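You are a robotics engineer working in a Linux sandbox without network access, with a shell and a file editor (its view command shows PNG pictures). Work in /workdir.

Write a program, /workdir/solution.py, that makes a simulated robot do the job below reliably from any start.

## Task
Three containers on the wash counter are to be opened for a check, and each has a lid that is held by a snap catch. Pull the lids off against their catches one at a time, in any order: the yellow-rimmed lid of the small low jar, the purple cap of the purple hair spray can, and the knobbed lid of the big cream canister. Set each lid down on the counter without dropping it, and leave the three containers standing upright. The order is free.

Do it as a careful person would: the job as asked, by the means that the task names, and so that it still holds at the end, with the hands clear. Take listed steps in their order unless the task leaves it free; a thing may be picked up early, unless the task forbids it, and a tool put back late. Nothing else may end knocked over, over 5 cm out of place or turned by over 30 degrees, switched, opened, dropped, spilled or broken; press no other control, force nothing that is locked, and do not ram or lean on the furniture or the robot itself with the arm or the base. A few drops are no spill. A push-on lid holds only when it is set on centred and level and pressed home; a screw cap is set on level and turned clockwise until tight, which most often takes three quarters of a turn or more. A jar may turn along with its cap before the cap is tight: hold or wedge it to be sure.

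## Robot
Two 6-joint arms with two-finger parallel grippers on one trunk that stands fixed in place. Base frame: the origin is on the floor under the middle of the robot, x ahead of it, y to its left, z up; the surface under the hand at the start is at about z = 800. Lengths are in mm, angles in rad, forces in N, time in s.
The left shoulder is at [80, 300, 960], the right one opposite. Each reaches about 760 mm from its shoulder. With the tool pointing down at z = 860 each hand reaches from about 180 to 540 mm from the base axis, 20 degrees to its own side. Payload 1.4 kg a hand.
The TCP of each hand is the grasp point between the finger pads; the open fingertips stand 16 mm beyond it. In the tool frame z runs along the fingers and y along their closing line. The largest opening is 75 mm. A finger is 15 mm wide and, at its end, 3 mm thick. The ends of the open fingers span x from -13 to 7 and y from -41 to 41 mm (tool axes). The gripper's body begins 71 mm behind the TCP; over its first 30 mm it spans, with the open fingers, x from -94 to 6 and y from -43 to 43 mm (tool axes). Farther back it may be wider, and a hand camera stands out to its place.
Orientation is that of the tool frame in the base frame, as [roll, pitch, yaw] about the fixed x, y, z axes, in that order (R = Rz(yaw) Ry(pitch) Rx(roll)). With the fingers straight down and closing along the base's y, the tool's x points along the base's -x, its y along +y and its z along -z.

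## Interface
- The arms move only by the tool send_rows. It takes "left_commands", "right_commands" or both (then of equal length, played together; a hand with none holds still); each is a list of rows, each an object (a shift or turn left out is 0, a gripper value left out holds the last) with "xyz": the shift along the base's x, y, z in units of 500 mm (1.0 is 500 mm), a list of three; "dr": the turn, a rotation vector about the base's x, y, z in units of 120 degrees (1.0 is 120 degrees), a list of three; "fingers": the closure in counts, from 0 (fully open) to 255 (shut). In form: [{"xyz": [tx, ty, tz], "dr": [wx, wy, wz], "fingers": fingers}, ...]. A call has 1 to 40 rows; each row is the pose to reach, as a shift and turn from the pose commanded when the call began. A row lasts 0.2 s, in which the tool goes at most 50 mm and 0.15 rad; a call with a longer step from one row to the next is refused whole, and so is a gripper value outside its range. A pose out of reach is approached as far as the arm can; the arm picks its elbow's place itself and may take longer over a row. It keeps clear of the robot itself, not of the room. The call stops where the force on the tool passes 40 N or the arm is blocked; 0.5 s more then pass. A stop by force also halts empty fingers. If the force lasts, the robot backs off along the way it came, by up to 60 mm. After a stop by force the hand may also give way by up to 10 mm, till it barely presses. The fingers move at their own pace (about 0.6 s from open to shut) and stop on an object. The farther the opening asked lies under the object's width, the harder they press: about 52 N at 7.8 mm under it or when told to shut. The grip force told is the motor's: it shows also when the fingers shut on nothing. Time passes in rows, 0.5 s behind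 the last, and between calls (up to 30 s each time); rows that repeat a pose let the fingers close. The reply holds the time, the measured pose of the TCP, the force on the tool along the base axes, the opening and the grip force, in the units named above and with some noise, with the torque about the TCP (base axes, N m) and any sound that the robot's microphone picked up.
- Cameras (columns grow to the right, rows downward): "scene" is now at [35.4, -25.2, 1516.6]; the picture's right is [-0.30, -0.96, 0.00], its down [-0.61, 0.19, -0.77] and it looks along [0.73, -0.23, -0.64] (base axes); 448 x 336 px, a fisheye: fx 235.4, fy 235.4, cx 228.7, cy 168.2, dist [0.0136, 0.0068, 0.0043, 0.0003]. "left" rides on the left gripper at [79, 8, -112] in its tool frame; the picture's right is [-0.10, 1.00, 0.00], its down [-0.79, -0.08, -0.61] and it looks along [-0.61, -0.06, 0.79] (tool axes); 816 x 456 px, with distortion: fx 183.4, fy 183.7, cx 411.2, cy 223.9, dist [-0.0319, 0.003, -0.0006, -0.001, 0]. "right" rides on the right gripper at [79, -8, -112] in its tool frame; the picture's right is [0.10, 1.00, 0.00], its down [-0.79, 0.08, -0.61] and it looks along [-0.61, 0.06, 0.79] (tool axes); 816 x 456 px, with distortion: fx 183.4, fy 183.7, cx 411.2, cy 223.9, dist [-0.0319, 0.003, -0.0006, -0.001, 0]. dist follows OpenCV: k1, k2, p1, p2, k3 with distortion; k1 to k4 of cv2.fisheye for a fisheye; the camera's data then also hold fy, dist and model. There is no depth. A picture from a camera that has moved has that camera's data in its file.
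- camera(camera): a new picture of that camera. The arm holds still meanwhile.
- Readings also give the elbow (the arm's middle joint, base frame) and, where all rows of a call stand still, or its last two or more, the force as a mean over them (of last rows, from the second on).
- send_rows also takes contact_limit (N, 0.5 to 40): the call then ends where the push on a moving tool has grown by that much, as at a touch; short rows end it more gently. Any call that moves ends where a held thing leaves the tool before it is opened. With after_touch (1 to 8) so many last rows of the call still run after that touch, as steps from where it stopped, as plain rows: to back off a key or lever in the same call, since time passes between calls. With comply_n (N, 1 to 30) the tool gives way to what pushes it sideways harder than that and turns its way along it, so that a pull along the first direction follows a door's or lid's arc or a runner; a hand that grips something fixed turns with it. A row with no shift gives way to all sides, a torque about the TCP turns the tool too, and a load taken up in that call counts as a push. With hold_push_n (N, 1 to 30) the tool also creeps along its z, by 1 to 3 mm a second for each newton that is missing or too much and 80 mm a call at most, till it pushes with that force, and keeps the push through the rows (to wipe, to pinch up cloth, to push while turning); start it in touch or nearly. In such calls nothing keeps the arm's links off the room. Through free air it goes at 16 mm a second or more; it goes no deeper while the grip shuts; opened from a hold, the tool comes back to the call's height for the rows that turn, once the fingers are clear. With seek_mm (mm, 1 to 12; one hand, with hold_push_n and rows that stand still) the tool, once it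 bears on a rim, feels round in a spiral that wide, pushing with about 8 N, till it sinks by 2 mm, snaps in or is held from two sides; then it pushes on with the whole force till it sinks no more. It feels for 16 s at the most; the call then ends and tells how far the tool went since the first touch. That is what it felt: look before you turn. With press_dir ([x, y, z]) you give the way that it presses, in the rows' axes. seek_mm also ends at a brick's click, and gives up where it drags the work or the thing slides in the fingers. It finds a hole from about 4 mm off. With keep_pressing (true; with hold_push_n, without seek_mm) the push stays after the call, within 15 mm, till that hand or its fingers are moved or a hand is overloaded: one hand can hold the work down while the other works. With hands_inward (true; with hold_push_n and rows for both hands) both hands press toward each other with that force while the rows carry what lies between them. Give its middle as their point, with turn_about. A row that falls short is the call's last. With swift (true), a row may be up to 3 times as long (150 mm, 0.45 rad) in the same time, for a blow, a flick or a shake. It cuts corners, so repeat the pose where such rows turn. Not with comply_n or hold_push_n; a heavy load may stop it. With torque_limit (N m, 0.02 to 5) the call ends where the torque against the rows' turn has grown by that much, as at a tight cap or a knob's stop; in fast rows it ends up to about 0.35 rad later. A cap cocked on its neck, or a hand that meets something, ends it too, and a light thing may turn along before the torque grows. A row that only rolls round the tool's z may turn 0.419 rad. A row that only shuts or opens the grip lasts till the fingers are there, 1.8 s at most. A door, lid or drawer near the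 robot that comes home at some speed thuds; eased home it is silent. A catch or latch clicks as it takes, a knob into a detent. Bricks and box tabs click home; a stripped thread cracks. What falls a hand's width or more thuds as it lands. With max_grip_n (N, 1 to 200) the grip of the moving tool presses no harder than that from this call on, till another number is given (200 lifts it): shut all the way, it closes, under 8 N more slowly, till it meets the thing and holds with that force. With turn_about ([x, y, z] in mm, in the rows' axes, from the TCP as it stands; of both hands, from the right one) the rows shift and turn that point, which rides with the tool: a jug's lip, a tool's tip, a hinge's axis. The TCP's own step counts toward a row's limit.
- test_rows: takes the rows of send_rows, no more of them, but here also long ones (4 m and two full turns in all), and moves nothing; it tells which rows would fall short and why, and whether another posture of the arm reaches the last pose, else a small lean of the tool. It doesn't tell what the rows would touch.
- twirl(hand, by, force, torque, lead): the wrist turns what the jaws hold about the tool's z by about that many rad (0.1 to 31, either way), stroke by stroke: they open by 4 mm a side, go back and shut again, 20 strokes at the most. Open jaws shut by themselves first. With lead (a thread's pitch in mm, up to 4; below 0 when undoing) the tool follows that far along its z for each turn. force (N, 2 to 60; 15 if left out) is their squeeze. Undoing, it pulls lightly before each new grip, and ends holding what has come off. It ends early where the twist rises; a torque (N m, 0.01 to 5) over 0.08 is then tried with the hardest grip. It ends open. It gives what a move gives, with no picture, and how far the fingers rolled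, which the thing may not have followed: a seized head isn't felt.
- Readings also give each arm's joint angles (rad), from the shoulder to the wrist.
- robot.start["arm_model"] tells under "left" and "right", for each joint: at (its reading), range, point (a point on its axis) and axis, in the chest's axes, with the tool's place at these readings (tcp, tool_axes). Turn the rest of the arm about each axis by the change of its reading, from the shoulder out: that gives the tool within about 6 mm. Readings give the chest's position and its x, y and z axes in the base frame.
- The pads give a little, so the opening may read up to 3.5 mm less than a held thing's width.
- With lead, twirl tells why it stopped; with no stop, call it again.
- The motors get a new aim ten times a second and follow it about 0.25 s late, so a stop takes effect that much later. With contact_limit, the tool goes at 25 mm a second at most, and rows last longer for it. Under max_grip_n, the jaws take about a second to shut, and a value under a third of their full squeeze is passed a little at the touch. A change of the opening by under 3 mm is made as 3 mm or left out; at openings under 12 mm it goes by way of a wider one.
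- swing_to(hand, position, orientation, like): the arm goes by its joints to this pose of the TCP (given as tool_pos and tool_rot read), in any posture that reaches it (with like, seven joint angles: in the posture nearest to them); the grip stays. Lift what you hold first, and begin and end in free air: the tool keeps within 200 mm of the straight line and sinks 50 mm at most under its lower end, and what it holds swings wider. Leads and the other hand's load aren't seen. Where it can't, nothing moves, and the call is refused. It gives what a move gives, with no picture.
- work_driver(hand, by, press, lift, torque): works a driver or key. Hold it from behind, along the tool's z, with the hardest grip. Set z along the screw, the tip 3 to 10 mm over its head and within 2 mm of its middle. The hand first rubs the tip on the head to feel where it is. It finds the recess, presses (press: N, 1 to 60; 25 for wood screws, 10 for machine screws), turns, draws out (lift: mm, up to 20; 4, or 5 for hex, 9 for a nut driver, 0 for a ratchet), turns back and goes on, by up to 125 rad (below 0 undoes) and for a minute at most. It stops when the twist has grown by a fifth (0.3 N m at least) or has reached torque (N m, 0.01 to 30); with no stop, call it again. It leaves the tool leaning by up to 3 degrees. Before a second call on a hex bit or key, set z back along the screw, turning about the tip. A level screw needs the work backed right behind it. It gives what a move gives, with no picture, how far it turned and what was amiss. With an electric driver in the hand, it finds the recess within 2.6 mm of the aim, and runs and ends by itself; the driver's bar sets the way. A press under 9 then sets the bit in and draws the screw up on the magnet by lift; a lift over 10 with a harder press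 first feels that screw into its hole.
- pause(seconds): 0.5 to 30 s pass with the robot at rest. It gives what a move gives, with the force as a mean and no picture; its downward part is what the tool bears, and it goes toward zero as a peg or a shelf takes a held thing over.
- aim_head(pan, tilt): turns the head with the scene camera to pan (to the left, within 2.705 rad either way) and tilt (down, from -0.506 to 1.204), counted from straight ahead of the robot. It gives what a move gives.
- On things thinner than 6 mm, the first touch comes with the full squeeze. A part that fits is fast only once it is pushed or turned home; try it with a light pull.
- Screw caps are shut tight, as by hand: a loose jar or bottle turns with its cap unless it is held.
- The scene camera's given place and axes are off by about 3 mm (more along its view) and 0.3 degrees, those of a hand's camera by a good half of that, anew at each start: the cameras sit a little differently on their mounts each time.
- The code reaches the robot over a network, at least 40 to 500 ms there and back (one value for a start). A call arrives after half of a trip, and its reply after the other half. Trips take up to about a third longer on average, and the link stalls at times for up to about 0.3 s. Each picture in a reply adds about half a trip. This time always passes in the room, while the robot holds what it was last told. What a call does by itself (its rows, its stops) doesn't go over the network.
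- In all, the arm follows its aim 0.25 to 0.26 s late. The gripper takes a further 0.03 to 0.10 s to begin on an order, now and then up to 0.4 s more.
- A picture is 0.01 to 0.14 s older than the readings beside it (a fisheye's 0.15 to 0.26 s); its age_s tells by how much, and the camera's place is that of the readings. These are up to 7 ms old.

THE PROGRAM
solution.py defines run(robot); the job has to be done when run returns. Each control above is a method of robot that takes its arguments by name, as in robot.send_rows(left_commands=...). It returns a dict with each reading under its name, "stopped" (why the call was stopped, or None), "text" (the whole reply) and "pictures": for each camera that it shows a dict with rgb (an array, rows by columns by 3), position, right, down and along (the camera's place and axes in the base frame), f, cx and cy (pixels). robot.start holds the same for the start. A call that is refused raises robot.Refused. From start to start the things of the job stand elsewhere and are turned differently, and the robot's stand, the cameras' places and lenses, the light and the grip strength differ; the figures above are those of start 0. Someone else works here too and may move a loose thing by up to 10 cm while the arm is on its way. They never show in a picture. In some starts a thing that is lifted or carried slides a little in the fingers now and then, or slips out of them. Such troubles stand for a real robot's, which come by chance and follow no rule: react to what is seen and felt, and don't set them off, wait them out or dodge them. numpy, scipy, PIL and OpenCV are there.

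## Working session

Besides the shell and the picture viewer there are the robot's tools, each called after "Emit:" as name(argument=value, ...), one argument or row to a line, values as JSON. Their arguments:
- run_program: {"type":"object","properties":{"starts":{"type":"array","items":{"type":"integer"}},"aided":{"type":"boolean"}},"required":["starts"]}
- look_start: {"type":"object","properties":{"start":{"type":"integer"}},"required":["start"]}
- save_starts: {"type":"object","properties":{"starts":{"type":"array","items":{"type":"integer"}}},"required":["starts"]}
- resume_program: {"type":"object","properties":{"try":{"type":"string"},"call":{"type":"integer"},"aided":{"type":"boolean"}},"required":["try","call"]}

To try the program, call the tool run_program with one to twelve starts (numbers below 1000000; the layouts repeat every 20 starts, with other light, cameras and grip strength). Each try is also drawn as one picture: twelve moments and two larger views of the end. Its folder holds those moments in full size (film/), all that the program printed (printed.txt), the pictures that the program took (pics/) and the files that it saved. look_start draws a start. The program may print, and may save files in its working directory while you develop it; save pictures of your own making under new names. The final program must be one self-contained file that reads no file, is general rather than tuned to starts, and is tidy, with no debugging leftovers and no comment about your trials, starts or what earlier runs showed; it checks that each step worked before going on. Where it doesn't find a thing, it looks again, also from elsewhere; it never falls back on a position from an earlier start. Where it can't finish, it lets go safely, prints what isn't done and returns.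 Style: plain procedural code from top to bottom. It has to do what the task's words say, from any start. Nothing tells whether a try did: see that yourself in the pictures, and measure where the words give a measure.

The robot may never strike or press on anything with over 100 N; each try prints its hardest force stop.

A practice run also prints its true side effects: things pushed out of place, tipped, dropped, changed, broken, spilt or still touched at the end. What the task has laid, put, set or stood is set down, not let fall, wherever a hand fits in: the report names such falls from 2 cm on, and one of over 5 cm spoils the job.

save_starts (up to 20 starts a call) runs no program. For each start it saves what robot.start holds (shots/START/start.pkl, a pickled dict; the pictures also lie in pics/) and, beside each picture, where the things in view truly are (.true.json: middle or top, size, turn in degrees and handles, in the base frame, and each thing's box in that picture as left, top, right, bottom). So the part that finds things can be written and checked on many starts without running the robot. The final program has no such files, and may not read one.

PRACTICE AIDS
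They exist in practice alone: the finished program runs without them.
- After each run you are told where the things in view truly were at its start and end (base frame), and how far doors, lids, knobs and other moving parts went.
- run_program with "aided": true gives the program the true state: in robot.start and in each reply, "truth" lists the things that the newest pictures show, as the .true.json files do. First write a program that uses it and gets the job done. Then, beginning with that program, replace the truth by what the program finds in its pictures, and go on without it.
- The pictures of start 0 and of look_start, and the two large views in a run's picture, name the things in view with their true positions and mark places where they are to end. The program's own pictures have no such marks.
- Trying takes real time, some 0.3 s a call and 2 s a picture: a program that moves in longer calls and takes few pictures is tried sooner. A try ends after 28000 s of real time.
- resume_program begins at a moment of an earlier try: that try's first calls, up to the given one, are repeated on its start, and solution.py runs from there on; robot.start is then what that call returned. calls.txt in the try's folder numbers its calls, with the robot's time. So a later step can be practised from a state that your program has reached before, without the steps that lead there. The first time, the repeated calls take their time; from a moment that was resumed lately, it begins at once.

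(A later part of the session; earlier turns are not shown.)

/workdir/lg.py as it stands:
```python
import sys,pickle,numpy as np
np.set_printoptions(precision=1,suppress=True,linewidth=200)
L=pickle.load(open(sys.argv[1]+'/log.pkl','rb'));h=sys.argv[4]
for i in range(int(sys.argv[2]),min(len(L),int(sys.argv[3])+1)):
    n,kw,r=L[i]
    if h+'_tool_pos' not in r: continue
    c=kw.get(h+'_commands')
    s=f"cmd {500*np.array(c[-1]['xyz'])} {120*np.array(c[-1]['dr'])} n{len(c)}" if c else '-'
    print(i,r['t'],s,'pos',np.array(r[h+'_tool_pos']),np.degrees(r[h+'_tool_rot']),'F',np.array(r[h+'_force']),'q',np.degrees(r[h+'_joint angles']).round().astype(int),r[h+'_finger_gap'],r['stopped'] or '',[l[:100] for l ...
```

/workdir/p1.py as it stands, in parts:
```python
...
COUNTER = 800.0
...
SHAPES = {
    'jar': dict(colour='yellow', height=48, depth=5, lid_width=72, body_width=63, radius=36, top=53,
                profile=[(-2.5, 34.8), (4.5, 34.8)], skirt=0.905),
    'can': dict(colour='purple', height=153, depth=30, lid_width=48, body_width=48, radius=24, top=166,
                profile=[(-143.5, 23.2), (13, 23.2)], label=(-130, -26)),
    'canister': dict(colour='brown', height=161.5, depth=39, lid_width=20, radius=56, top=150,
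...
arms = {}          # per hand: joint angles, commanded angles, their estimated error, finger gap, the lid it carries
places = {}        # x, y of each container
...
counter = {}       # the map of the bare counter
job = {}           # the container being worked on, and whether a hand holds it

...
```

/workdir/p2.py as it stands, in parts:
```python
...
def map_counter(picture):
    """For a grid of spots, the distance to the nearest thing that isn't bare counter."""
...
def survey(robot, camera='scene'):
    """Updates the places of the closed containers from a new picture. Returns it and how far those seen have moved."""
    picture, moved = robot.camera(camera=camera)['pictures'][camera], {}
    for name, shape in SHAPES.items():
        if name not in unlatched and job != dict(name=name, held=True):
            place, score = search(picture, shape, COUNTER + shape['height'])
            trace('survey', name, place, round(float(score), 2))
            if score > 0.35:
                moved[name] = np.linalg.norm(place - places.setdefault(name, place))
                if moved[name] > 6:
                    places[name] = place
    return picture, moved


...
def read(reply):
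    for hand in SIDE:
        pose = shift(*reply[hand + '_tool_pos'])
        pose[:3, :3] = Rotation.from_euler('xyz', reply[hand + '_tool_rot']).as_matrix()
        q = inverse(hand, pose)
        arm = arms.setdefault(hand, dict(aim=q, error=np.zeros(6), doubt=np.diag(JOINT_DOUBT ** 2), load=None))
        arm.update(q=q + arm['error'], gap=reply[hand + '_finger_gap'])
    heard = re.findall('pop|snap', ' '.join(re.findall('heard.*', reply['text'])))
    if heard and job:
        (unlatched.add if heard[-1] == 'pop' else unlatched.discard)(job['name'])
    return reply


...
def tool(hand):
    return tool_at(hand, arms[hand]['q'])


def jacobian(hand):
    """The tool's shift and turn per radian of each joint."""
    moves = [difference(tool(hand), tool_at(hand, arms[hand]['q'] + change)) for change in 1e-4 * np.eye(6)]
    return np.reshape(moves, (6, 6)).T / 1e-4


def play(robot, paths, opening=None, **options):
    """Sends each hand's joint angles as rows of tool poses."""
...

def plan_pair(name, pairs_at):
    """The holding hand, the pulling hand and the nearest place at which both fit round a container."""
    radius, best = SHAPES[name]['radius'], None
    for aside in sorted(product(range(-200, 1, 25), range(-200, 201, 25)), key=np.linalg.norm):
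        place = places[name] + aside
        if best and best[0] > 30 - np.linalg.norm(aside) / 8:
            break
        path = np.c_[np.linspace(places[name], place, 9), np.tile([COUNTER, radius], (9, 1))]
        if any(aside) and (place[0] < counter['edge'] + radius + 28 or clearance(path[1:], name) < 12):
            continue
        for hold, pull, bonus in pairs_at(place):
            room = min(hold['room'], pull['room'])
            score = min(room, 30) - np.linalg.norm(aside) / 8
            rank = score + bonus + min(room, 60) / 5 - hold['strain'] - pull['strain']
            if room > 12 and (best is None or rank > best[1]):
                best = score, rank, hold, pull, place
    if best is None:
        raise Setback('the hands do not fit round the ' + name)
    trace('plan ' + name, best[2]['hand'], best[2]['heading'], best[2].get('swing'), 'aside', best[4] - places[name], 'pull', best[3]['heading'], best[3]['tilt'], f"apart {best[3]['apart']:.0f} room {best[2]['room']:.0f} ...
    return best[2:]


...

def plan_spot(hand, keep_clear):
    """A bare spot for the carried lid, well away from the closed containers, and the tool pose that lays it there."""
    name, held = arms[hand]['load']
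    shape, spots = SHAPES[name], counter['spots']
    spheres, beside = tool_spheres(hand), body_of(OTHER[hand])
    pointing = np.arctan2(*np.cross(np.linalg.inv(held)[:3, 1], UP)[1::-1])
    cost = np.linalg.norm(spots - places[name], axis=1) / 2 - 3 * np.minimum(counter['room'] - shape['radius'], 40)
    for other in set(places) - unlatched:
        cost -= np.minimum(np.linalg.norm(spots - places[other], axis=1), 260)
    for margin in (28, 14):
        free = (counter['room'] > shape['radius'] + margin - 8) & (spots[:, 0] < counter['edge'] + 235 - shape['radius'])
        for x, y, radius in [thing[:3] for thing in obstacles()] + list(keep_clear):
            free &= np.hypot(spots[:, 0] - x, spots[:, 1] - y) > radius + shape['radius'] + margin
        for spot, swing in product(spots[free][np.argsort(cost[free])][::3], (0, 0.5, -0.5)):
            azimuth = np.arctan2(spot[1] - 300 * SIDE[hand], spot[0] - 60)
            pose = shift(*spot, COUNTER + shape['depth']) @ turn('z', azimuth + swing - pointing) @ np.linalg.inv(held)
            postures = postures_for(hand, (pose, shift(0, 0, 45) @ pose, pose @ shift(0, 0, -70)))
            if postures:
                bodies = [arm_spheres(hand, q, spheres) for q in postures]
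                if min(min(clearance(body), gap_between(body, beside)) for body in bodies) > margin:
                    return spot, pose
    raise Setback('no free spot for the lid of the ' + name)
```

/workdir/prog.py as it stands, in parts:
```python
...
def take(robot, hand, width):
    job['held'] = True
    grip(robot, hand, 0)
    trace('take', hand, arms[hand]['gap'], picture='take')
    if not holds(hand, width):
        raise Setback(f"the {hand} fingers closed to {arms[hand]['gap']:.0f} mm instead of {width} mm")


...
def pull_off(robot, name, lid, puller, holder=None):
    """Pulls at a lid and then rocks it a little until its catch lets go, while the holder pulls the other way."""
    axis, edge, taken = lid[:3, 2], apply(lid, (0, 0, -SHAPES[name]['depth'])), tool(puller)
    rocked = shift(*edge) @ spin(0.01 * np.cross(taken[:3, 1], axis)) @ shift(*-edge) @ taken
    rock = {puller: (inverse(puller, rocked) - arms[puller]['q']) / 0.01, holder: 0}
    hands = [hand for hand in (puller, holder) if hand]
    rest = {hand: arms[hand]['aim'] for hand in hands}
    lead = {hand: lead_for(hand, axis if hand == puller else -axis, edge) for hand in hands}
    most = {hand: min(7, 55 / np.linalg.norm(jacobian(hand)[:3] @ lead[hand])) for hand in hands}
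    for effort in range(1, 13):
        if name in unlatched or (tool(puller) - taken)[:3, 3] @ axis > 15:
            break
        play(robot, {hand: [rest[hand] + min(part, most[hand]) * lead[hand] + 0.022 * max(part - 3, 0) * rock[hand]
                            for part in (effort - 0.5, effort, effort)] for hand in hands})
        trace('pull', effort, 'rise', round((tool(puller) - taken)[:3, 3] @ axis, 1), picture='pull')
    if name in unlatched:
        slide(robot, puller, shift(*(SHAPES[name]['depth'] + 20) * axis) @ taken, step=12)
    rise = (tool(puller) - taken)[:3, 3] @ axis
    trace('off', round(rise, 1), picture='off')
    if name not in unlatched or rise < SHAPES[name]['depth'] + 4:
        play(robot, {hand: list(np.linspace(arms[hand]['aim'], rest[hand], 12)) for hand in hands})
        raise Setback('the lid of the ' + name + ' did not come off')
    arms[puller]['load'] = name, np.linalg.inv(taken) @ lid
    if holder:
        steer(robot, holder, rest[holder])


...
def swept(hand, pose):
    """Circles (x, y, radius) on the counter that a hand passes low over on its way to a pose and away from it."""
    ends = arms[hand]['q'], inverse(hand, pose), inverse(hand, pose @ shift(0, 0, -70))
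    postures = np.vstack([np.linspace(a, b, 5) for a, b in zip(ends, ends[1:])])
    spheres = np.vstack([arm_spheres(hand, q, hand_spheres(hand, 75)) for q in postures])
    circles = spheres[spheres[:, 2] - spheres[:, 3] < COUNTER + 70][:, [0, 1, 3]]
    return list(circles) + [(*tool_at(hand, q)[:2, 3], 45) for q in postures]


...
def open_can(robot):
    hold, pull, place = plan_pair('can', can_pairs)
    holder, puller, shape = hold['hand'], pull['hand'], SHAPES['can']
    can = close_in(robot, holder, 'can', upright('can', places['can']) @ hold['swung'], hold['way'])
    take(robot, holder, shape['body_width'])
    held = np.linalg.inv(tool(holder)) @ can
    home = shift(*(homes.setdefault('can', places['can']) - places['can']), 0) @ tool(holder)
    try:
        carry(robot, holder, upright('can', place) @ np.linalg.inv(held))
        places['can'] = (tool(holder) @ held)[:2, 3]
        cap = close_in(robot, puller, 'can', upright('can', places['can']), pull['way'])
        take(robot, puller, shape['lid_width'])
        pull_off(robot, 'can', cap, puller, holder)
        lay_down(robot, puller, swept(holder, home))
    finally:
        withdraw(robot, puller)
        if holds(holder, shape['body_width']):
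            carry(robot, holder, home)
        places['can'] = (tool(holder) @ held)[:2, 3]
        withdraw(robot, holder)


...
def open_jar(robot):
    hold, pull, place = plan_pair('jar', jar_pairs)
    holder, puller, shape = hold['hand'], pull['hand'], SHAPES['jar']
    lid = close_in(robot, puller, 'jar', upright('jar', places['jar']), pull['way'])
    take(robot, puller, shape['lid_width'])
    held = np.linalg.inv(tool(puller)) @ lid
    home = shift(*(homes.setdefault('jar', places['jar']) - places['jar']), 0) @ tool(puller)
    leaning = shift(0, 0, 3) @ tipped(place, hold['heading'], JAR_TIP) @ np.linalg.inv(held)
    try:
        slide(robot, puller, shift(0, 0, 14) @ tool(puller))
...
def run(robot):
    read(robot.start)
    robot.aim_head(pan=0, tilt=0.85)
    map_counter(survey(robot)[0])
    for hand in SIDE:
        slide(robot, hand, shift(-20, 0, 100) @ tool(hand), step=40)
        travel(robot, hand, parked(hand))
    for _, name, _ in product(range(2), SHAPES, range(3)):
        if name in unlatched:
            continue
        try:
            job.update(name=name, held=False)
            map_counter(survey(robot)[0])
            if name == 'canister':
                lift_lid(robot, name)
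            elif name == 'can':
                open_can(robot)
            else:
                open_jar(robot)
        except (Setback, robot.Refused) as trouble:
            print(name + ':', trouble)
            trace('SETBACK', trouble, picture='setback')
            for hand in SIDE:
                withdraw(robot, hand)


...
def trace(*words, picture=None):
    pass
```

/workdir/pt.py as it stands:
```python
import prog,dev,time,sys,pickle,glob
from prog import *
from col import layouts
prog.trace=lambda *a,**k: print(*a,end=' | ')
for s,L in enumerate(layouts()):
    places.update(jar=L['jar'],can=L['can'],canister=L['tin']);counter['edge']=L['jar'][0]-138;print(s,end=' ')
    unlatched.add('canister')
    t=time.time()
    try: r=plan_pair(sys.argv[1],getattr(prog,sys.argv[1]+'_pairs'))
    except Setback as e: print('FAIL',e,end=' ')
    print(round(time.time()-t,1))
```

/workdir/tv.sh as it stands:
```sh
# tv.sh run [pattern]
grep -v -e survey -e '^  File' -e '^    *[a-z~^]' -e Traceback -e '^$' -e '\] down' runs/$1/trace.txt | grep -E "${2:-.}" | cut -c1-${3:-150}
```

View /workdir/runs/019_start101/film.png

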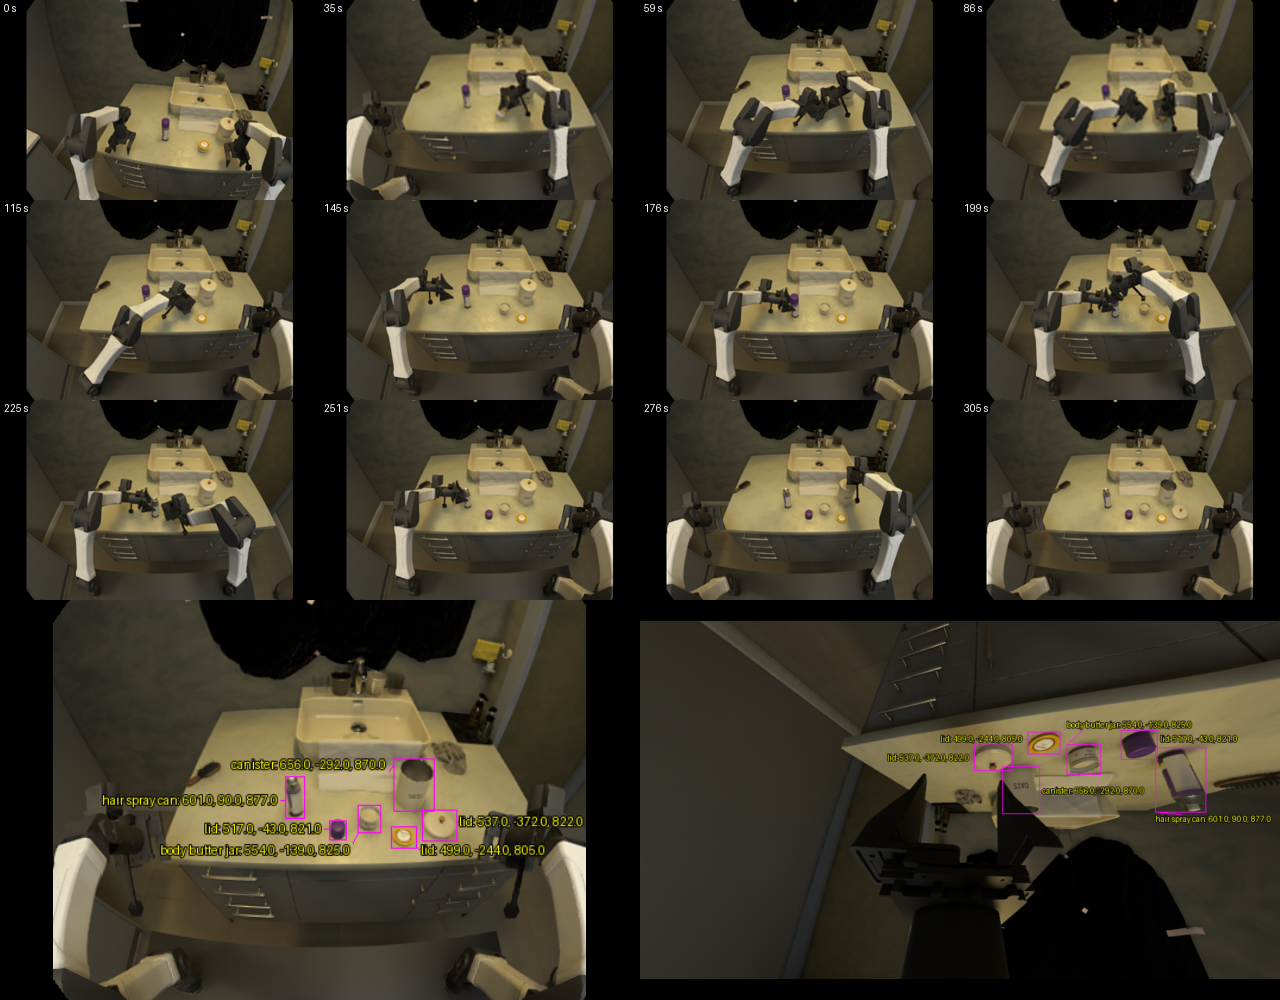

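```bash
cd /workdir; python3 lg.py runs/019_start102 98 126 right | cut -c1-150 | awk 'NR%2==1'; python3 jl.py runs/019_start102 98 126 right | awk 'NR%3==1';python3 jl.py runs/019_start102 98 126 left| awk 'NR%3==1'; for r in runs/019_*; do echo $r; ./tv.sh $(basename $r) 'take|pull [0-9]|off|heard' 100 | awk '/take/{t=$0;next} /pull/{p=$0;next} /heard/{print "  " t; print "  " p; print "  " $0; p=""} /off/{print "  " $0}' | grep -v '^ *$' | grep -v take; done
```

```text
98 181.1 - pos [476.2 163.8 893.3] [-150.    76.   -47.6] F [-1.9 -1.9  0.7] q [ 35  58   0  69  -8  26 -33] 47.2  
102 185.7 cmd [-1.4 -1.9 -8. ] [-1.   1.  -0.4] n3 pos [476.  164.2 892.2] [-150.7   76.   -48.3] F [-1.  -1.7  3. ] q [ 35  58   0  69  -8  26 -33] 4
106 190.6 cmd [-1.7 -2.1 -7.9] [-1.   1.  -0.3] n3 pos [475.8 164.3 891.5] [-150.4   76.   -47.9] F [-6.  -4.8  5.7] q [ 35  58   0  69  -8  26 -33] 4
110 195.3 cmd [-1.9 -2.3 -7.8] [-1.   1.  -0.3] n3 pos [474.3 164.8 891. ] [-146.9   75.5  -43.8] F [-5.  -5.5  6.3] q [ 35  58   0  69  -8  26 -34] 4
114 200.0 cmd [0. 0. 0.] [0. 0. 0.] n3 pos [473.9 165.8 891.3] [-143.1   74.9  -39.4] F [-2.1 -3.   7. ] q [ 36  58   0  69  -8  26 -35] 47.2  
118 204.7 cmd [0. 0. 0.] [0. 0. 0.] n3 pos [473.5 166.8 891.9] [-138.1   74.   -34. ] F [-2.2 -3.3  7.3] q [ 36  58   0  69  -8  25 -37] 47.2  
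122 209.5 cmd [0. 0. 0.] [0. 0. 0.] n3 pos [473.5 167.9 892.3] [-134.3   73.2  -29.9] F [-3.2 -4.4  5.5] q [ 36  58   0  69  -8  25 -38] 47.2  
126 215.9 - pos [476.  166.5 894. ] [-145.9   75.8  -43.4] F [ 0.1 -0.6  1.3] q [ 36  58   0  69  -9  26 -33] 47.2  
100 dcmd     0     7     4    13    -7    -0 | moved     0     2    -4     6     1    -2 | lag     5    19     6     3   -14     4
106 dcmd     0     7     4    13    -7    -0 | moved     0     2    -2     2     2    -2 | lag     4    38    18    46   -35     2
112 dcmd     0     5     3     9    -5    -0 | moved     0     1    -1     2     4   -11 | lag     2    57    29    75   -66    36
118 dcmd     0     0     0     0     0     0 | moved     0     1    -2    -1     3   -10 | lag    -1    57    28    79   -72    75
125 dcmd    -0   -49   -30   -85    49     1 | moved    -4    -1    -3   -13   -18    92 | lag     1     9    -0    14    -8     5
 98 dcmd     0     0     0     0     0     0 | moved    -1     1     0    -4    11    -9 | lag    -4     8     5     3     4    -1
104 dcmd     0    -5    -4    -5   -10    -0 | moved    -0    -0    -1     0     0    -0 | lag    -3    -8    -6   -12   -28    -0
110 dcmd    -2   -25    26   -37    -4    -1 | moved     1   -19    30   -30     2   -11 | lag   -10   -34    -1   -46   -46    28
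116 dcmd    -2   -19    30   -32     6    -1 | moved    -0   -25    39   -38     6   -11 | lag   -16   -38    -6   -57   -52    53
122 dcmd    -2   -19    30   -32     6    -1 | moved    -0   -14    22   -24     2    -3 | lag   -22   -46     5   -70   -45    68
runs/019_start101
  [41] pull 3 rise 0.8  ~ jar [518, -112, 841] 36° rim [525, -124, 860] 36°
     # 42 67.7 send_rows ['heard: pop']
  [45] off 25.7  ~ jar [516, -108, 836] 37° rim [533, -136, 882] 36°
  [124] pull 2 rise 0.6  ~ can [530, 40, 877] 1° cap [531, 40, 944] 1°
     # 125 198.5 send_rows ['heard: pop']
  [128] off 49.3  ~ can [530, 40, 877] 1° cap [531, 40, 994] 1°
  [126] pull 3 rise 6.8  ~ can [530, 40, 877] 1° cap [533, 41, 950] 1°
     # 167 275.5 send_rows ['heard: pop']
  [170] off 53.1  ~ tin [656, -292, 870] 2° knob [652, -288, 997] 3°
runs/019_start102
  [36] pull 3 rise -0.5  ~ jar [410, -80, 837] 35° rim [419, -69, 856] 35°
     # 37 64.7 send_rows ['heard: pop']
  [40] off 22.0  ~ jar [410, -80, 836] 35° rim [427, -58, 875] 34°
  [124] off 1.1  ~ can [474, 163, 879] 6° cap [468, 161, 946] 6°
  [123] pull 12 rise 1.1  ~ can [474, 162, 879] 6° cap [468, 161, 946] 6°
     # 125 214.5 send_rows ['heard: pop']
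  [135] SETBACK the lid of the can did not come off  ~ can [479, 160, 877] 0° cap [479, 160, 945] 0°
     # 146 261.2 send_rows ['heard: pop']
  [149] off 53.6  ~ tin [507, -242, 870] 3° knob [501, -239, 998] 2°
runs/019_start103
  [34] pull 2 rise 0.2  ~ jar [464, 13, 839] 34° rim [473, 22, 859] 34°
     # 35 55.4 send_rows ['heard: pop']
  [38] off 25.3  ~ jar [462, 10, 836] 35° rim [483, 34, 880] 34°
  [118] pull 3 rise 0.8  ~ can [460, 247, 877] 0° cap [459, 246, 944] 0°
     # 119 182.1 send_rows ['heard: pop']
  [122] off 47.8  ~ can [460, 247, 877] 0° cap [458, 245, 992] 0°
  [164] pull 1 rise 0.3  ~ tin [557, -142, 869] 2° knob [555, -140, 945] 2°
     # 165 267.4 send_rows ['heard: pop']
  [168] off 55.3  ~ tin [557, -142, 870] 3° knob [553, -140, 999] 2°
runs/019_start105
  [34] pull 3 rise -0.5  ~ jar [427, 26, 842] 35° rim [431, 39, 861] 35°
     # 35 45.1 send_rows ['heard: pop']
  [38] off 22.7  ~ jar [424, 22, 836] 34° rim [436, 52, 880] 34°
  [111] pull 3 rise 0.9  ~ can [439, 129, 877] 1° cap [438, 128, 945] 1°
     # 112 137.5 send_rows ['heard: pop']
  [115] off 48.2  ~ can [439, 130, 877] 1° cap [438, 128, 993] 1°
  [157] pull 1 rise 0.5  ~ tin [557, -93, 869] 2° knob [555, -93, 945] 2°
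     # 158 199.9 send_rows ['heard: pop']
  [161] off 54.1  ~ tin [558, -93, 869] 2° knob [553, -94, 998] 1°
runs/019_start108
  [38] pull 3 rise -1.8  ~ jar [408, -20, 838] 35° rim [417, -30, 858] 35°
     # 39 54.1 send_rows ['heard: pop']
  [42] off 23.1  ~ jar [406, -18, 836] 35° rim [425, -41, 878] 34°
  [84] plan can left -90 10 aside [-25.   0.] pull 90 53 apart 21 room 39 33 
     # 112 146.7 send_rows ['heard: pop']
  [115] off 49.8  ~ can [494, 65, 877] 0° cap [493, 65, 994] 1°
  [113] pull 1 rise 1.8  ~ can [494, 65, 877] 0° cap [494, 65, 946] 1°
     # 153 212.6 send_rows ['heard: pop']
  [156] off 54.2  ~ tin [555, -192, 869] 2° knob [553, -190, 998] 2°
runs/019_start117
  [37] pull 2 rise 1.2  ~ jar [512, 18, 844] 36° rim [518, 31, 863] 36°
     # 38 53.9 send_rows ['heard: pop']
  [41] off 22.3  ~ jar [507, 13, 836] 37° rim [523, 43, 879] 36°
  [39] pull 3 rise 5.5  ~ jar [507, 13, 836] 37° rim [522, 30, 867] 36°
     # 99 151.2 send_rows ['heard: pop']
  [102] off 55.3  ~ tin [607, -141, 870] 3° knob [601, -137, 1000] 3°
```

```bash
cd /workdir; python3 - <<'E'
import re
p1=open('p1.py').read();p2=open('p2.py').read();p3=open('p3.py').read()
def sub(s,a,b,n=1):
    assert s.count(a)>=1,a
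    return s.replace(a,b) if n==0 else s.replace(a,b,n)
p1=sub(p1,"job = {}           # the container being worked on, and whether a hand holds it","job = dict(name=None, held=None, reserved=[])   # the container in work and in a hand; counter space to keep free")
p2=sub(p2,"if heard and job:","if heard:")
p2=sub(p2,"job != dict(name=name, held=True)","name != job['held']")
p2=sub(p2,'''def plan_pair(name, pairs_at):''','''def plan_pair(name):''')
p2=sub(p2,"in pairs_at(place):","in (can_pairs if name == 'can' else jar_pairs)(place):")
p2=sub(p2,'''def plan_spot(hand, keep_clear):''','''def low_parts(spheres):
    """Circles (x, y, radius) under those spheres that a lid on the counter would be in the way of."""
    return list(spheres[spheres[:, 2] - spheres[:, 3] < COUNTER + 70][:, [0, 1, 3]])


def working_space(name):
    """Circles on the counter that two hands will need for opening a container."""
    try:
        hold, pull, place = plan_pair(name)
    except Setback:
        return []
    path = [(x, y, SHAPES[name]['radius']) for x, y in np.linspace(places[name], place, 9)]
    return path + low_parts(np.vstack(hold['bodies'] + pull['bodies']))


def plan_spot(hand, keep_clear):''')
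p2=sub(p2,'''    for margin in (28, 14):
''','''    for margin, reserved in ((28, job['reserved']), (14, job['reserved']), (14, [])):
''')
p2=sub(p2,"+ list(keep_clear):","+ list(keep_clear) + reserved:")
p3=sub(p3,'''    circles = spheres[spheres[:, 2] - spheres[:, 3] < COUNTER + 70][:, [0, 1, 3]]
    return list(circles) +''','''    return low_parts(spheres) +''')
p3=sub(p3,"plan_pair('can', can_pairs)","plan_pair('can')")
p3=sub(p3,"plan_pair('jar', jar_pairs)","plan_pair('jar')")
p3=sub(p3,"job['held'] = True","job['held'] = job['name']")
p3=sub(p3,'''            job.update(name=name, held=False)
            map_counter(survey(robot)[0])
''','''            job.update(name=name, held=None)
            map_counter(survey(robot)[0])
            later = {'jar', 'can'} & set(places) - unlatched - {name}
            job['reserved'] = [circle for other in later for circle in working_space(other)]
''')
old=p3[p3.index("    most = {hand: min(7"):p3.index("        trace('pull', effort")]
p3=p3.replace(old,'''    most = {hand: 55 / np.linalg.norm(jacobian(hand)[:3] @ lead[hand]) for hand in hands}
    for force in range(1, 15):
        if name in unlatched or (tool(puller) - taken)[:3, 3] @ axis > 15:
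            break
        sway = (-1) ** force * np.clip(0.025 * (force - 3), 0, 0.15)
        aims = {hand: rest[hand] + min(force, most[hand]) * lead[hand] + sway * rock[hand] for hand in hands}
        play(robot, {hand: list(np.linspace(arms[hand]['aim'], aims[hand], 6))[1:] + [aims[hand]] for hand in hands})
''')
p3=sub(p3,"trace('pull', effort,","trace('pull', force,")
open('p1.py','w').write(p1);open('p2.py','w').write(p2);open('p3.py','w').write(p3)
E
cat p1.py p2.py p3.py > prog.py; python3 -c "import prog"; sed -i "s/prog.plan_pair(sys.argv\[1\],.*))/XX/; s/r=plan_pair(sys.argv\[1\],getattr(prog,sys.argv\[1\]+'_pairs'))/r=plan_pair(sys.argv[1])/; /unlatched.add/d" pt.py
```

```text
(no output)
```

Emit:
run_program(
  starts=[102,117,206,207,209,210,211,212],
)

```text
start 102: the program ran to its end; ended at 301 s after 138 calls; force stops 0; side effects: none; picture: runs/020_start102/film.png
truly, at the start (base frame, mm): body butter jar middle [400.0, -100.0, 825.0], turned -90.0 degrees; hair spray can middle [483.0, 157.0, 877.0], turned -46.0 degrees; canister middle [507.0, -242.0, 869.0], turned -91.0 degrees; lid middle [483.0, 157.0, 944.0], turned -46.0 degrees; lid middle [504.0, -240.0, 945.0], turned -91.0 degrees; lid middle [400.0, -100.0, 848.0], turned -90.0 degrees; top left vanity drawer middle [500.0, 360.0, 678.0], slid to 0.0 (shut 0.0, open 465.0); hairbrush middle [626.0, 513.0, 820.0], turned -42.0 degrees; second left vanity drawer middle [500.0, 360.0, 547.0], slid to 0.0 (shut 0.0, open 465.0); top right vanity drawer middle [500.0, -554.0, 678.0], slid to 0.0 (shut 0.0, open 465.0); towel middle [647.0, -115.0, 841.0], its own corners [[541.0, 67.0, 806.0], [534.0, -292.0, 814.0], [756.0, -295.0, 834.0], [756.0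, 70.0, 832.0]], 45% lying open
truly, at the end (base frame, mm): body butter jar middle [405.0, -91.0, 825.0], turned -84.0 degrees; hair spray can middle [480.0, 157.0, 877.0], turned -46.0 degrees; canister middle [506.0, -242.0, 869.0], turned -91.0 degrees; lid middle [382.0, -235.0, 822.0], turned -89.0 degrees; lid middle [467.0, 247.0, 821.0], turned 28.0 degrees; top left vanity drawer middle [500.0, 360.0, 678.0], slid to 0.0 (shut 0.0, open 465.0); hairbrush middle [626.0, 513.0, 820.0], turned -42.0 degrees; top right vanity drawer middle [500.0, -554.0, 678.0], slid to 0.0 (shut 0.0, open 465.0); lid middle [355.0, 22.0, 805.0], turned -121.0 degrees
truly, parts that move: top left vanity drawer slides from 0 (shut) to 465 (open) mm: 0 at the start, 0 to 0 on the way, 0 at the end; second left vanity drawer slides from 0 (shut) to 465 (open) mm: 0 at the start, 0 to 0 on the way, 0 at the end; top right vanity drawer slides from 0 (shut) to 465 (open) mm: 0 at the start, 0 to 0 on the way, 0 at the end; pop-up plug slides from 0 (shut) to 11 (open) mm: -0 at the start, -0 to -0 on the way, -0 at the end; third left vanity drawer slides from 0 (shut) to 465 (open) mm: 0 at the start, 0 to 0 on the way, 0 at the end; second right vanity drawer slides from 0 (shut) to 465 (open) mm: 0 at the start, 0 to 0 on the way, 0 at the end

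start 117: the program ran to its end; ended at 271 s after 149 calls; force stops 0; side effects: none; picture: runs/020_start117/film.png
truly, at the start (base frame, mm): body butter jar middle [500.0, 0.0, 825.0], turned -90.0 degrees; hair spray can middle [551.0, 224.0, 877.0], turned 102.0 degrees; canister middle [607.0, -142.0, 869.0], turned -91.0 degrees; lid middle [551.0, 224.0, 944.0], turned 102.0 degrees; lid middle [604.0, -140.0, 945.0], turned -91.0 degrees; lid middle [500.0, 0.0, 848.0], turned -90.0 degrees; top right vanity drawer middle [600.0, -454.0, 678.0], slid to 0.0 (shut 0.0, open 465.0); top left vanity drawer middle [600.0, 460.0, 678.0], slid to 0.0 (shut 0.0, open 465.0); second right vanity drawer middle [600.0, -454.0, 547.0], slid to 0.0 (shut 0.0, open 465.0); second left vanity drawer middle [600.0, 460.0, 547.0], slid to 0.0 (shut 0.0, open 465.0)
truly, at the end (base frame, mm): body butter jar middle [510.0, 8.0, 825.0], turned -91.0 degrees; hair spray can middle [550.0, 225.0, 877.0], turned 101.0 degrees; canister middle [606.0, -142.0, 870.0], turned -91.0 degrees; lid middle [475.0, -113.0, 822.0], turned -85.0 degrees; lid middle [429.0, 42.0, 821.0], turned 17.0 degrees; lid middle [572.0, 104.0, 805.0], turned -92.0 degrees; top left vanity drawer middle [600.0, 460.0, 678.0], slid to 0.0 (shut 0.0, open 465.0)
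truly, parts that move: top right vanity drawer slides from 0 (shut) to 465 (open) mm: 0 at the start, 0 to 0 on the way, 0 at the end; top left vanity drawer slides from 0 (shut) to 465 (open) mm: 0 at the start, 0 to 0 on the way, 0 at the end; second right vanity drawer slides from 0 (shut) to 465 (open) mm: 0 at the start, 0 to 0 on the way, 0 at the end; second left vanity drawer slides from 0 (shut) to 465 (open) mm: 0 at the start, 0 to 0 on the way, 0 at the end; pop-up plug slides from 0 (shut) to 11 (open) mm: -0 at the start, -0 to -0 on the way, -0 at the end

start 206: the program ran to its end; ended at 277 s after 138 calls; force stops 0; side effects: none; picture: runs/020_start206/film.png
truly, at the start (base frame, mm): body butter jar middle [500.0, -100.0, 825.0], turned -90.0 degrees; hair spray can middle [580.0, 184.0, 877.0], turned 6.0 degrees; canister middle [607.0, -242.0, 869.0], turned -91.0 degrees; lid middle [604.0, -240.0, 945.0], turned -91.0 degrees; lid middle [580.0, 184.0, 944.0], turned 6.0 degrees; lid middle [500.0, -100.0, 848.0], turned -90.0 degrees; top left vanity drawer middle [600.0, 360.0, 678.0], slid to 0.0 (shut 0.0, open 465.0); top right vanity drawer middle [600.0, -554.0, 678.0], slid to 0.0 (shut 0.0, open 465.0); towel middle [747.0, -115.0, 841.0], its own corners [[641.0, 67.0, 806.0], [634.0, -292.0, 814.0], [856.0, -295.0, 834.0], [856.0, 70.0, 832.0]], 45% lying open; second left vanity drawer middle [600.0, 360.0, 547.0], slid to 0.0 (shut 0.0, open 465.0); hairbrush middle [726.0, 513.0, 820.0], turned -42.0 degrees
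truly, at the end (base frame, mm): body butter jar middle [504.0, -94.0, 825.0], turned -101.0 degrees; hair spray can middle [581.0, 182.0, 877.0], turned 5.0 degrees; canister middle [608.0, -242.0, 869.0], turned -91.0 degrees; lid middle [473.0, -244.0, 822.0], turned -92.0 degrees; lid middle [490.0, 229.0, 821.0], turned 99.0 degrees
truly, parts that move: top left vanity drawer slides from 0 (shut) to 465 (open) mm: 0 at the start, 0 to 0 on the way, 0 at the end; top right vanity drawer slides from 0 (shut) to 465 (open) mm: 0 at the start, 0 to 0 on the way, 0 at the end; second left vanity drawer slides from 0 (shut) to 465 (open) mm: 0 at the start, 0 to 0 on the way, 0 at the end; pop-up plug slides from 0 (shut) to 11 (open) mm: -0 at the start, -0 to -0 on the way, -0 at the end; second right vanity drawer slides from 0 (shut) to 465 (open) mm: 0 at the start, 0 to 0 on the way, 0 at the end

start 207: the program ran to its end; ended at 246 s after 147 calls; force stops 0; side effects: none; picture: runs/020_start207/film.png
truly, at the start (base frame, mm): body butter jar middle [550.0, -100.0, 825.0], turned -90.0 degrees; hair spray can middle [604.0, 76.0, 877.0], turned -127.0 degrees; canister middle [657.0, -242.0, 869.0], turned -91.0 degrees; lid middle [550.0, -100.0, 848.0], turned -90.0 degrees; lid middle [654.0, -240.0, 945.0], turned -91.0 degrees; lid middle [604.0, 76.0, 944.0], turned -127.0 degrees; top left vanity drawer middle [650.0, 360.0, 678.0], slid to 0.0 (shut 0.0, open 465.0); top right vanity drawer middle [650.0, -554.0, 678.0], slid to 0.0 (shut 0.0, open 465.0); second left vanity drawer middle [650.0, 360.0, 547.0], slid to 0.0 (shut 0.0, open 465.0); hairbrush middle [776.0, 513.0, 820.0], turned -42.0 degrees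; towel middle [797.0, -115.0, 841.0], its own corners [[691.0, 67.0, 806.0], [684.0, -292.0, 814.0], [906.0, -295.0, 834.0], [906.0, 70.0, 832.0]], 45% lying open
truly, at the end (base frame, mm): body butter jar middle [554.0, -112.0, 825.0], turned -94.0 degrees; hair spray can middle [607.0, 75.0, 877.0], turned -127.0 degrees; canister middle [658.0, -241.0, 870.0], turned -91.0 degrees; lid middle [488.0, -197.0, 805.0], turned -107.0 degrees; lid middle [580.0, -356.0, 822.0], turned -107.0 degrees; lid middle [486.0, -33.0, 821.0], turned 145.0 degrees
truly, parts that move: top left vanity drawer slides from 0 (shut) to 465 (open) mm: 0 at the start, 0 to 0 on the way, 0 at the end; top right vanity drawer slides from 0 (shut) to 465 (open) mm: 0 at the start, 0 to 0 on the way, 0 at the end; second left vanity drawer slides from 0 (shut) to 465 (open) mm: 0 at the start, 0 to 0 on the way, 0 at the end; pop-up plug slides from 0 (shut) to 11 (open) mm: -0 at the start, -0 to -0 on the way, -0 at the end; second right vanity drawer slides from 0 (shut) to 465 (open) mm: 0 at the start, 0 to 0 on the way, 0 at the end

start 209: the program ran to its end; ended at 235 s after 129 calls; force stops 0; side effects: none; picture: runs/020_start209/film.png
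truly, at the start (base frame, mm): body butter jar middle [400.0, 0.0, 825.0], turned -90.0 degrees; hair spray can middle [460.0, 251.0, 877.0], turned 117.0 degrees; canister middle [507.0, -142.0, 869.0], turned -91.0 degrees; lid middle [460.0, 251.0, 944.0], turned 117.0 degrees; lid middle [504.0, -140.0, 945.0], turned -91.0 degrees; top right vanity drawer middle [500.0, -454.0, 678.0], slid to 0.0 (shut 0.0, open 465.0); lid middle [400.0, 0.0, 848.0], turned -90.0 degrees; top left vanity drawer middle [500.0, 460.0, 678.0], slid to 0.0 (shut 0.0, open 465.0); cleaning cloth middle [735.0, -382.0, 815.0], its own corners [[678.0, -374.0, 822.0], [762.0, -396.0, 834.0], [796.0, -313.0, 804.0], [715.0, -307.0, 813.0]], 41% lying open; towel middle [647.0, -15.0, 841.0], its own corners [[541.0, 167.0, 806.0], [534.0, -192.0, 814.0], [756.0, -195.0, 834.0], [756.0, 170.0, 832.0]], 45% lying open; second right vanity drawer middle [500.0, -454.0, 547.0], slid to 0.0 (shut 0.0, open 465.0); second left vanity drawer middle [500.0, 460.0, 547.0], slid to 0.0 (shut 0.0, open 465.0)
truly, at the end (base frame, mm): body butter jar middle [389.0, -2.0, 825.0], turned -122.0 degrees; hair spray can middle [458.0, 250.0, 877.0], turned 117.0 degrees; canister middle [508.0, -142.0, 869.0], turned -91.0 degrees; lid middle [369.0, 230.0, 821.0], turned -158.0 degrees; lid middle [357.0, -124.0, 822.0], turned -81.0 degrees; lid middle [338.0, 107.0, 805.0], turned -123.0 degrees; top left vanity drawer middle [500.0, 460.0, 678.0], slid to 0.0 (shut 0.0, open 465.0); top right vanity drawer middle [500.0, -454.0, 678.0], slid to 0.0 (shut 0.0, open 465.0); hairbrush middle [626.0, 613.0, 820.0], turned -42.0 degrees
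truly, parts that move: top right vanity drawer slides from 0 (shut) to 465 (open) mm: 0 at the start, 0 to 0 on the way, 0 at the end; top left vanity drawer slides from 0 (shut) to 465 (open) mm: 0 at the start, 0 to 0 on the way, 0 at the end; second right vanity drawer slides from 0 (shut) to 465 (open) mm: 0 at the start, 0 to 0 on the way, 0 at the end; second left vanity drawer slides from 0 (shut) to 465 (open) mm: 0 at the start, 0 to 0 on the way, 0 at the end; pop-up plug slides from 0 (shut) to 11 (open) mm: -0 at the start, -0 to -0 on the way, -0 at the end

start 210: the program ran to its end; ended at 250 s after 148 calls; force stops 0; side effects: none; picture: runs/020_start210/film.png
truly, at the start (base frame, mm): body butter jar middle [450.0, -50.0, 825.0], turned -90.0 degrees; hair spray can middle [512.0, 97.0, 877.0], turned -45.0 degrees; canister middle [557.0, -192.0, 869.0], turned -91.0 degrees; lid middle [554.0, -190.0, 945.0], turned -91.0 degrees; lid middle [512.0, 97.0, 944.0], turned -45.0 degrees; lid middle [450.0, -50.0, 848.0], turned -90.0 degrees; top left vanity drawer middle [550.0, 410.0, 678.0], slid to 0.0 (shut 0.0, open 465.0); top right vanity drawer middle [550.0, -504.0, 678.0], slid to 0.0 (shut 0.0, open 465.0); towel middle [697.0, -65.0, 841.0], its own corners [[591.0, 117.0, 806.0], [584.0, -242.0, 814.0], [806.0, -245.0, 834.0], [806.0, 120.0, 832.0]], 45% lying open; second left vanity drawer middle [550.0, 410.0, 547.0], slid to 0.0 (shut 0.0, open 465.0); hairbrush middle [676.0, 563.0, 820.0], turned -42.0 degrees; cleaning cloth middle [785.0, -432.0, 815.0], its own corners [[728.0, -424.0, 822.0], [812.0, -446.0, 834.0], [846.0, -363.0, 804.0], [765.0, -357.0, 813.0]], 41% lying open; second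 right vanity drawer middle [550.0, -504.0, 547.0], slid to 0.0 (shut 0.0, open 465.0)
truly, at the end (base frame, mm): body butter jar middle [457.0, -47.0, 825.0], turned -90.0 degrees; hair spray can middle [513.0, 97.0, 877.0], turned -45.0 degrees; canister middle [557.0, -192.0, 869.0], turned -91.0 degrees; lid middle [423.0, -175.0, 822.0], turned -81.0 degrees; lid middle [375.0, 146.0, 821.0], turned -78.0 degrees; lid middle [404.0, 52.0, 805.0], turned -132.0 degrees; top left vanity drawer middle [550.0, 410.0, 678.0], slid to 0.0 (shut 0.0, open 465.0); top right vanity drawer middle [550.0, -504.0, 678.0], slid to 0.0 (shut 0.0, open 465.0)
truly, parts that move: top left vanity drawer slides from 0 (shut) to 465 (open) mm: 0 at the start, 0 to 0 on the way, 0 at the end; top right vanity drawer slides from 0 (shut) to 465 (open) mm: 0 at the start, 0 to 0 on the way, 0 at the end; second left vanity drawer slides from 0 (shut) to 465 (open) mm: 0 at the start, 0 to 0 on the way, 0 at the end; second right vanity drawer slides from 0 (shut) to 465 (open) mm: 0 at the start, 0 to 0 on the way, 0 at the end; pop-up plug slides from 0 (shut) to 11 (open) mm: -0 at the start, -0 to -0 on the way, -0 at the end

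start 211: the program ran to its end; ended at 256 s after 131 calls; force stops 0; side effects: none; picture: runs/020_start211/film.png
truly, at the start (base frame, mm): body butter jar middle [450.0, -150.0, 825.0], turned -90.0 degrees; hair spray can middle [521.0, 10.0, 877.0], turned -13.0 degrees; canister middle [557.0, -292.0, 869.0], turned -91.0 degrees; lid middle [450.0, -150.0, 848.0], turned -90.0 degrees; lid middle [554.0, -290.0, 945.0], turned -91.0 degrees; top left vanity drawer middle [550.0, 310.0, 678.0], slid to 0.0 (shut 0.0, open 465.0); lid middle [521.0, 10.0, 944.0], turned -13.0 degrees; towel middle [697.0, -165.0, 841.0], its own corners [[591.0, 17.0, 806.0], [584.0, -342.0, 814.0], [806.0, -345.0, 834.0], [806.0, 20.0, 832.0]], 45% lying open; hairbrush middle [676.0, 463.0, 820.0], turned -42.0 degrees; second left vanity drawer middle [550.0, 310.0, 547.0], slid to 0.0 (shut 0.0, open 465.0); top right vanity drawer middle [550.0, -604.0, 678.0], slid to 0.0 (shut 0.0, open 465.0)
truly, at the end (base frame, mm): body butter jar middle [455.0, -132.0, 825.0], turned -89.0 degrees; hair spray can middle [518.0, 9.0, 877.0], turned -13.0 degrees; canister middle [557.0, -292.0, 869.0], turned -91.0 degrees; lid middle [418.0, -330.0, 822.0], turned -93.0 degrees; lid middle [403.0, 59.0, 821.0], turned -86.0 degrees; lid middle [403.0, -61.0, 805.0], turned -111.0 degrees; top left vanity drawer middle [550.0, 310.0, 678.0], slid to 0.0 (shut 0.0, open 465.0); hairbrush middle [676.0, 463.0, 820.0], turned -42.0 degrees
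truly, parts that move: top left vanity drawer slides from 0 (shut) to 465 (open) mm: 0 at the start, 0 to 0 on the way, 0 at the end; second left vanity drawer slides from 0 (shut) to 465 (open) mm: 0 at the start, 0 to 0 on the way, 0 at the end; top right vanity drawer slides from 0 (shut) to 465 (open) mm: 0 at the start, 0 to 0 on the way, 0 at the end; pop-up plug slides from 0 (shut) to 11 (open) mm: -0 at the start, -0 to -0 on the way, -0 at the end; second right vanity drawer slides from 0 (shut) to 465 (open) mm: 0 at the start, 0 to 0 on the way, 0 at the end

start 212: the program ran to its end; ended at 320 s after 214 calls; force stops 0; side effects: none; picture: runs/020_start212/film.png
truly, at the start (base frame, mm): body butter jar middle [350.0, -150.0, 825.0], turned -90.0 degrees; hair spray can middle [402.0, 29.0, 877.0], turned 126.0 degrees; canister middle [457.0, -292.0, 869.0], turned -91.0 degrees; lid middle [350.0, -150.0, 848.0], turned -90.0 degrees; lid middle [454.0, -290.0, 945.0], turned -91.0 degrees; top left vanity drawer middle [450.0, 310.0, 678.0], slid to 0.0 (shut 0.0, open 465.0); hairbrush middle [576.0, 463.0, 820.0], turned -42.0 degrees; lid middle [402.0, 29.0, 944.0], turned 126.0 degrees; towel middle [597.0, -165.0, 841.0], its own corners [[491.0, 17.0, 806.0], [484.0, -342.0, 814.0], [706.0, -345.0, 834.0], [706.0, 20.0, 832.0]], 45% lying open; second left vanity drawer middle [450.0, 310.0, 547.0], slid to 0.0 (shut 0.0, open 465.0); top right vanity drawer middle [450.0, -604.0, 678.0], slid to 0.0 (shut 0.0, open 465.0)
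truly, at the end (base frame, mm): body butter jar middle [357.0, -138.0, 825.0], turned -85.0 degrees; hair spray can middle [403.0, 28.0, 877.0], turned 126.0 degrees; canister middle [457.0, -292.0, 869.0], turned -91.0 degrees; lid middle [454.0, -290.0, 945.0], turned -91.0 degrees; hairbrush middle [576.0, 463.0, 820.0], turned -42.0 degrees; lid middle [284.0, -64.0, 805.0], turned -117.0 degrees; top left vanity drawer middle [450.0, 310.0, 678.0], slid to 0.0 (shut 0.0, open 465.0); lid middle [277.0, 55.0, 821.0], turned 83.0 degrees; towel middle [597.0, -165.0, 841.0], its own corners [[491.0, 17.0, 806.0], [484.0, -342.0, 814.0], [706.0, -345.0, 834.0], [706.0, 20.0, 832.0]], 45% lying open; top right vanity drawer middle [450.0, -604.0, 678.0], slid to 0.0 (shut 0.0, open 465.0)
truly, parts that move: top left vanity drawer slides from 0 (shut) to 465 (open) mm: 0 at the start, 0 to 0 on the way, 0 at the end; second left vanity drawer slides from 0 (shut) to 465 (open) mm: 0 at the start, 0 to 0 on the way, 0 at the end; top right vanity drawer slides from 0 (shut) to 465 (open) mm: 0 at the start, 0 to 0 on the way, 0 at the end; pop-up plug slides from 0 (shut) to 11 (open) mm: -0 at the start, -0 to -0 on the way, -0 at the end
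canister: something is in the way of the right hand
canister: something is in the way of the right hand
canister: something is in the way of the right hand
canister: something is in the way of the right hand
canister: something is in the way of the right hand
canister: something is in the way of the right hand
```

```bash
cd /workdir; ./tv.sh 020_start212 'canister|settled|SETB' 170 | tail -22; for r in runs/020_*; do echo $r $(./tv.sh $(basename $r) 'pull [0-9]|off' 100 | awk '/pull/{p=$3;next} /off/{printf "F%s rise %s | ", p, $3; p=0}'); done
```

```text
[64] settled left 1.5 
[66] settled left 1.1 
[71] settled right 0.5 
[76] settled right 0.8 
[104] look right canister [-0.1 -0.1 -5.8] [-0.5  1.1] share 0.86 surprise 1.3 
[115] settled right 11.1 
[115] SETBACK something is in the way of the right hand 
[123] look right canister [-0.8  0.4  0.2] [-0.5  0.5] share 0.87 surprise 0.5 
[134] settled right 12.0 
[134] SETBACK something is in the way of the right hand 
[142] look right canister [0.4 0.3 0. ] [-0.3  0.5] share 0.86 surprise 0.5 
[153] settled right 11.7 
[153] SETBACK something is in the way of the right hand 
[161] look right canister [0.3 0.3 0.3] [-0.2  0.5] share 0.87 surprise 0.5 
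[172] settled right 11.2 
[172] SETBACK something is in the way of the right hand 
[180] look right canister [-0.1  0.4  0.2] [-0.1  0.4] share 0.87 surprise 0.4 
[191] settled right 11.6 
[191] SETBACK something is in the way of the right hand 
[199] look right canister [-0.1  0.3  0.7] [-0.1  0.4] share 0.85 surprise 0.5 
[210] settled right 11.1 
[210] SETBACK something is in the way of the right hand 
runs/020_start102 F10 rise 26.5 | F7 rise 49.6 | F1 rise 54.7 |
runs/020_start117 F4 rise 22.0 | F6 rise 51.9 | F1 rise 56.0 |
runs/020_start206 F3 rise 19.7 | F4 rise 50.0 | F2 rise 55.8 |
runs/020_start207 F1 rise 25.2 | F3 rise 49.9 | F2 rise 54.8 |
runs/020_start209 F1 rise 24.7 | F2 rise 48.5 | F2 rise 56.9 |
runs/020_start210 F4 rise 22.7 | F1 rise 50.8 | F1 rise 58.4 |
runs/020_start211 F4 rise 21.3 | F2 rise 41.4 | F2 rise 55.6 |
runs/020_start212 Fcan rise 21.4 | F2 rise 49.7 |
```

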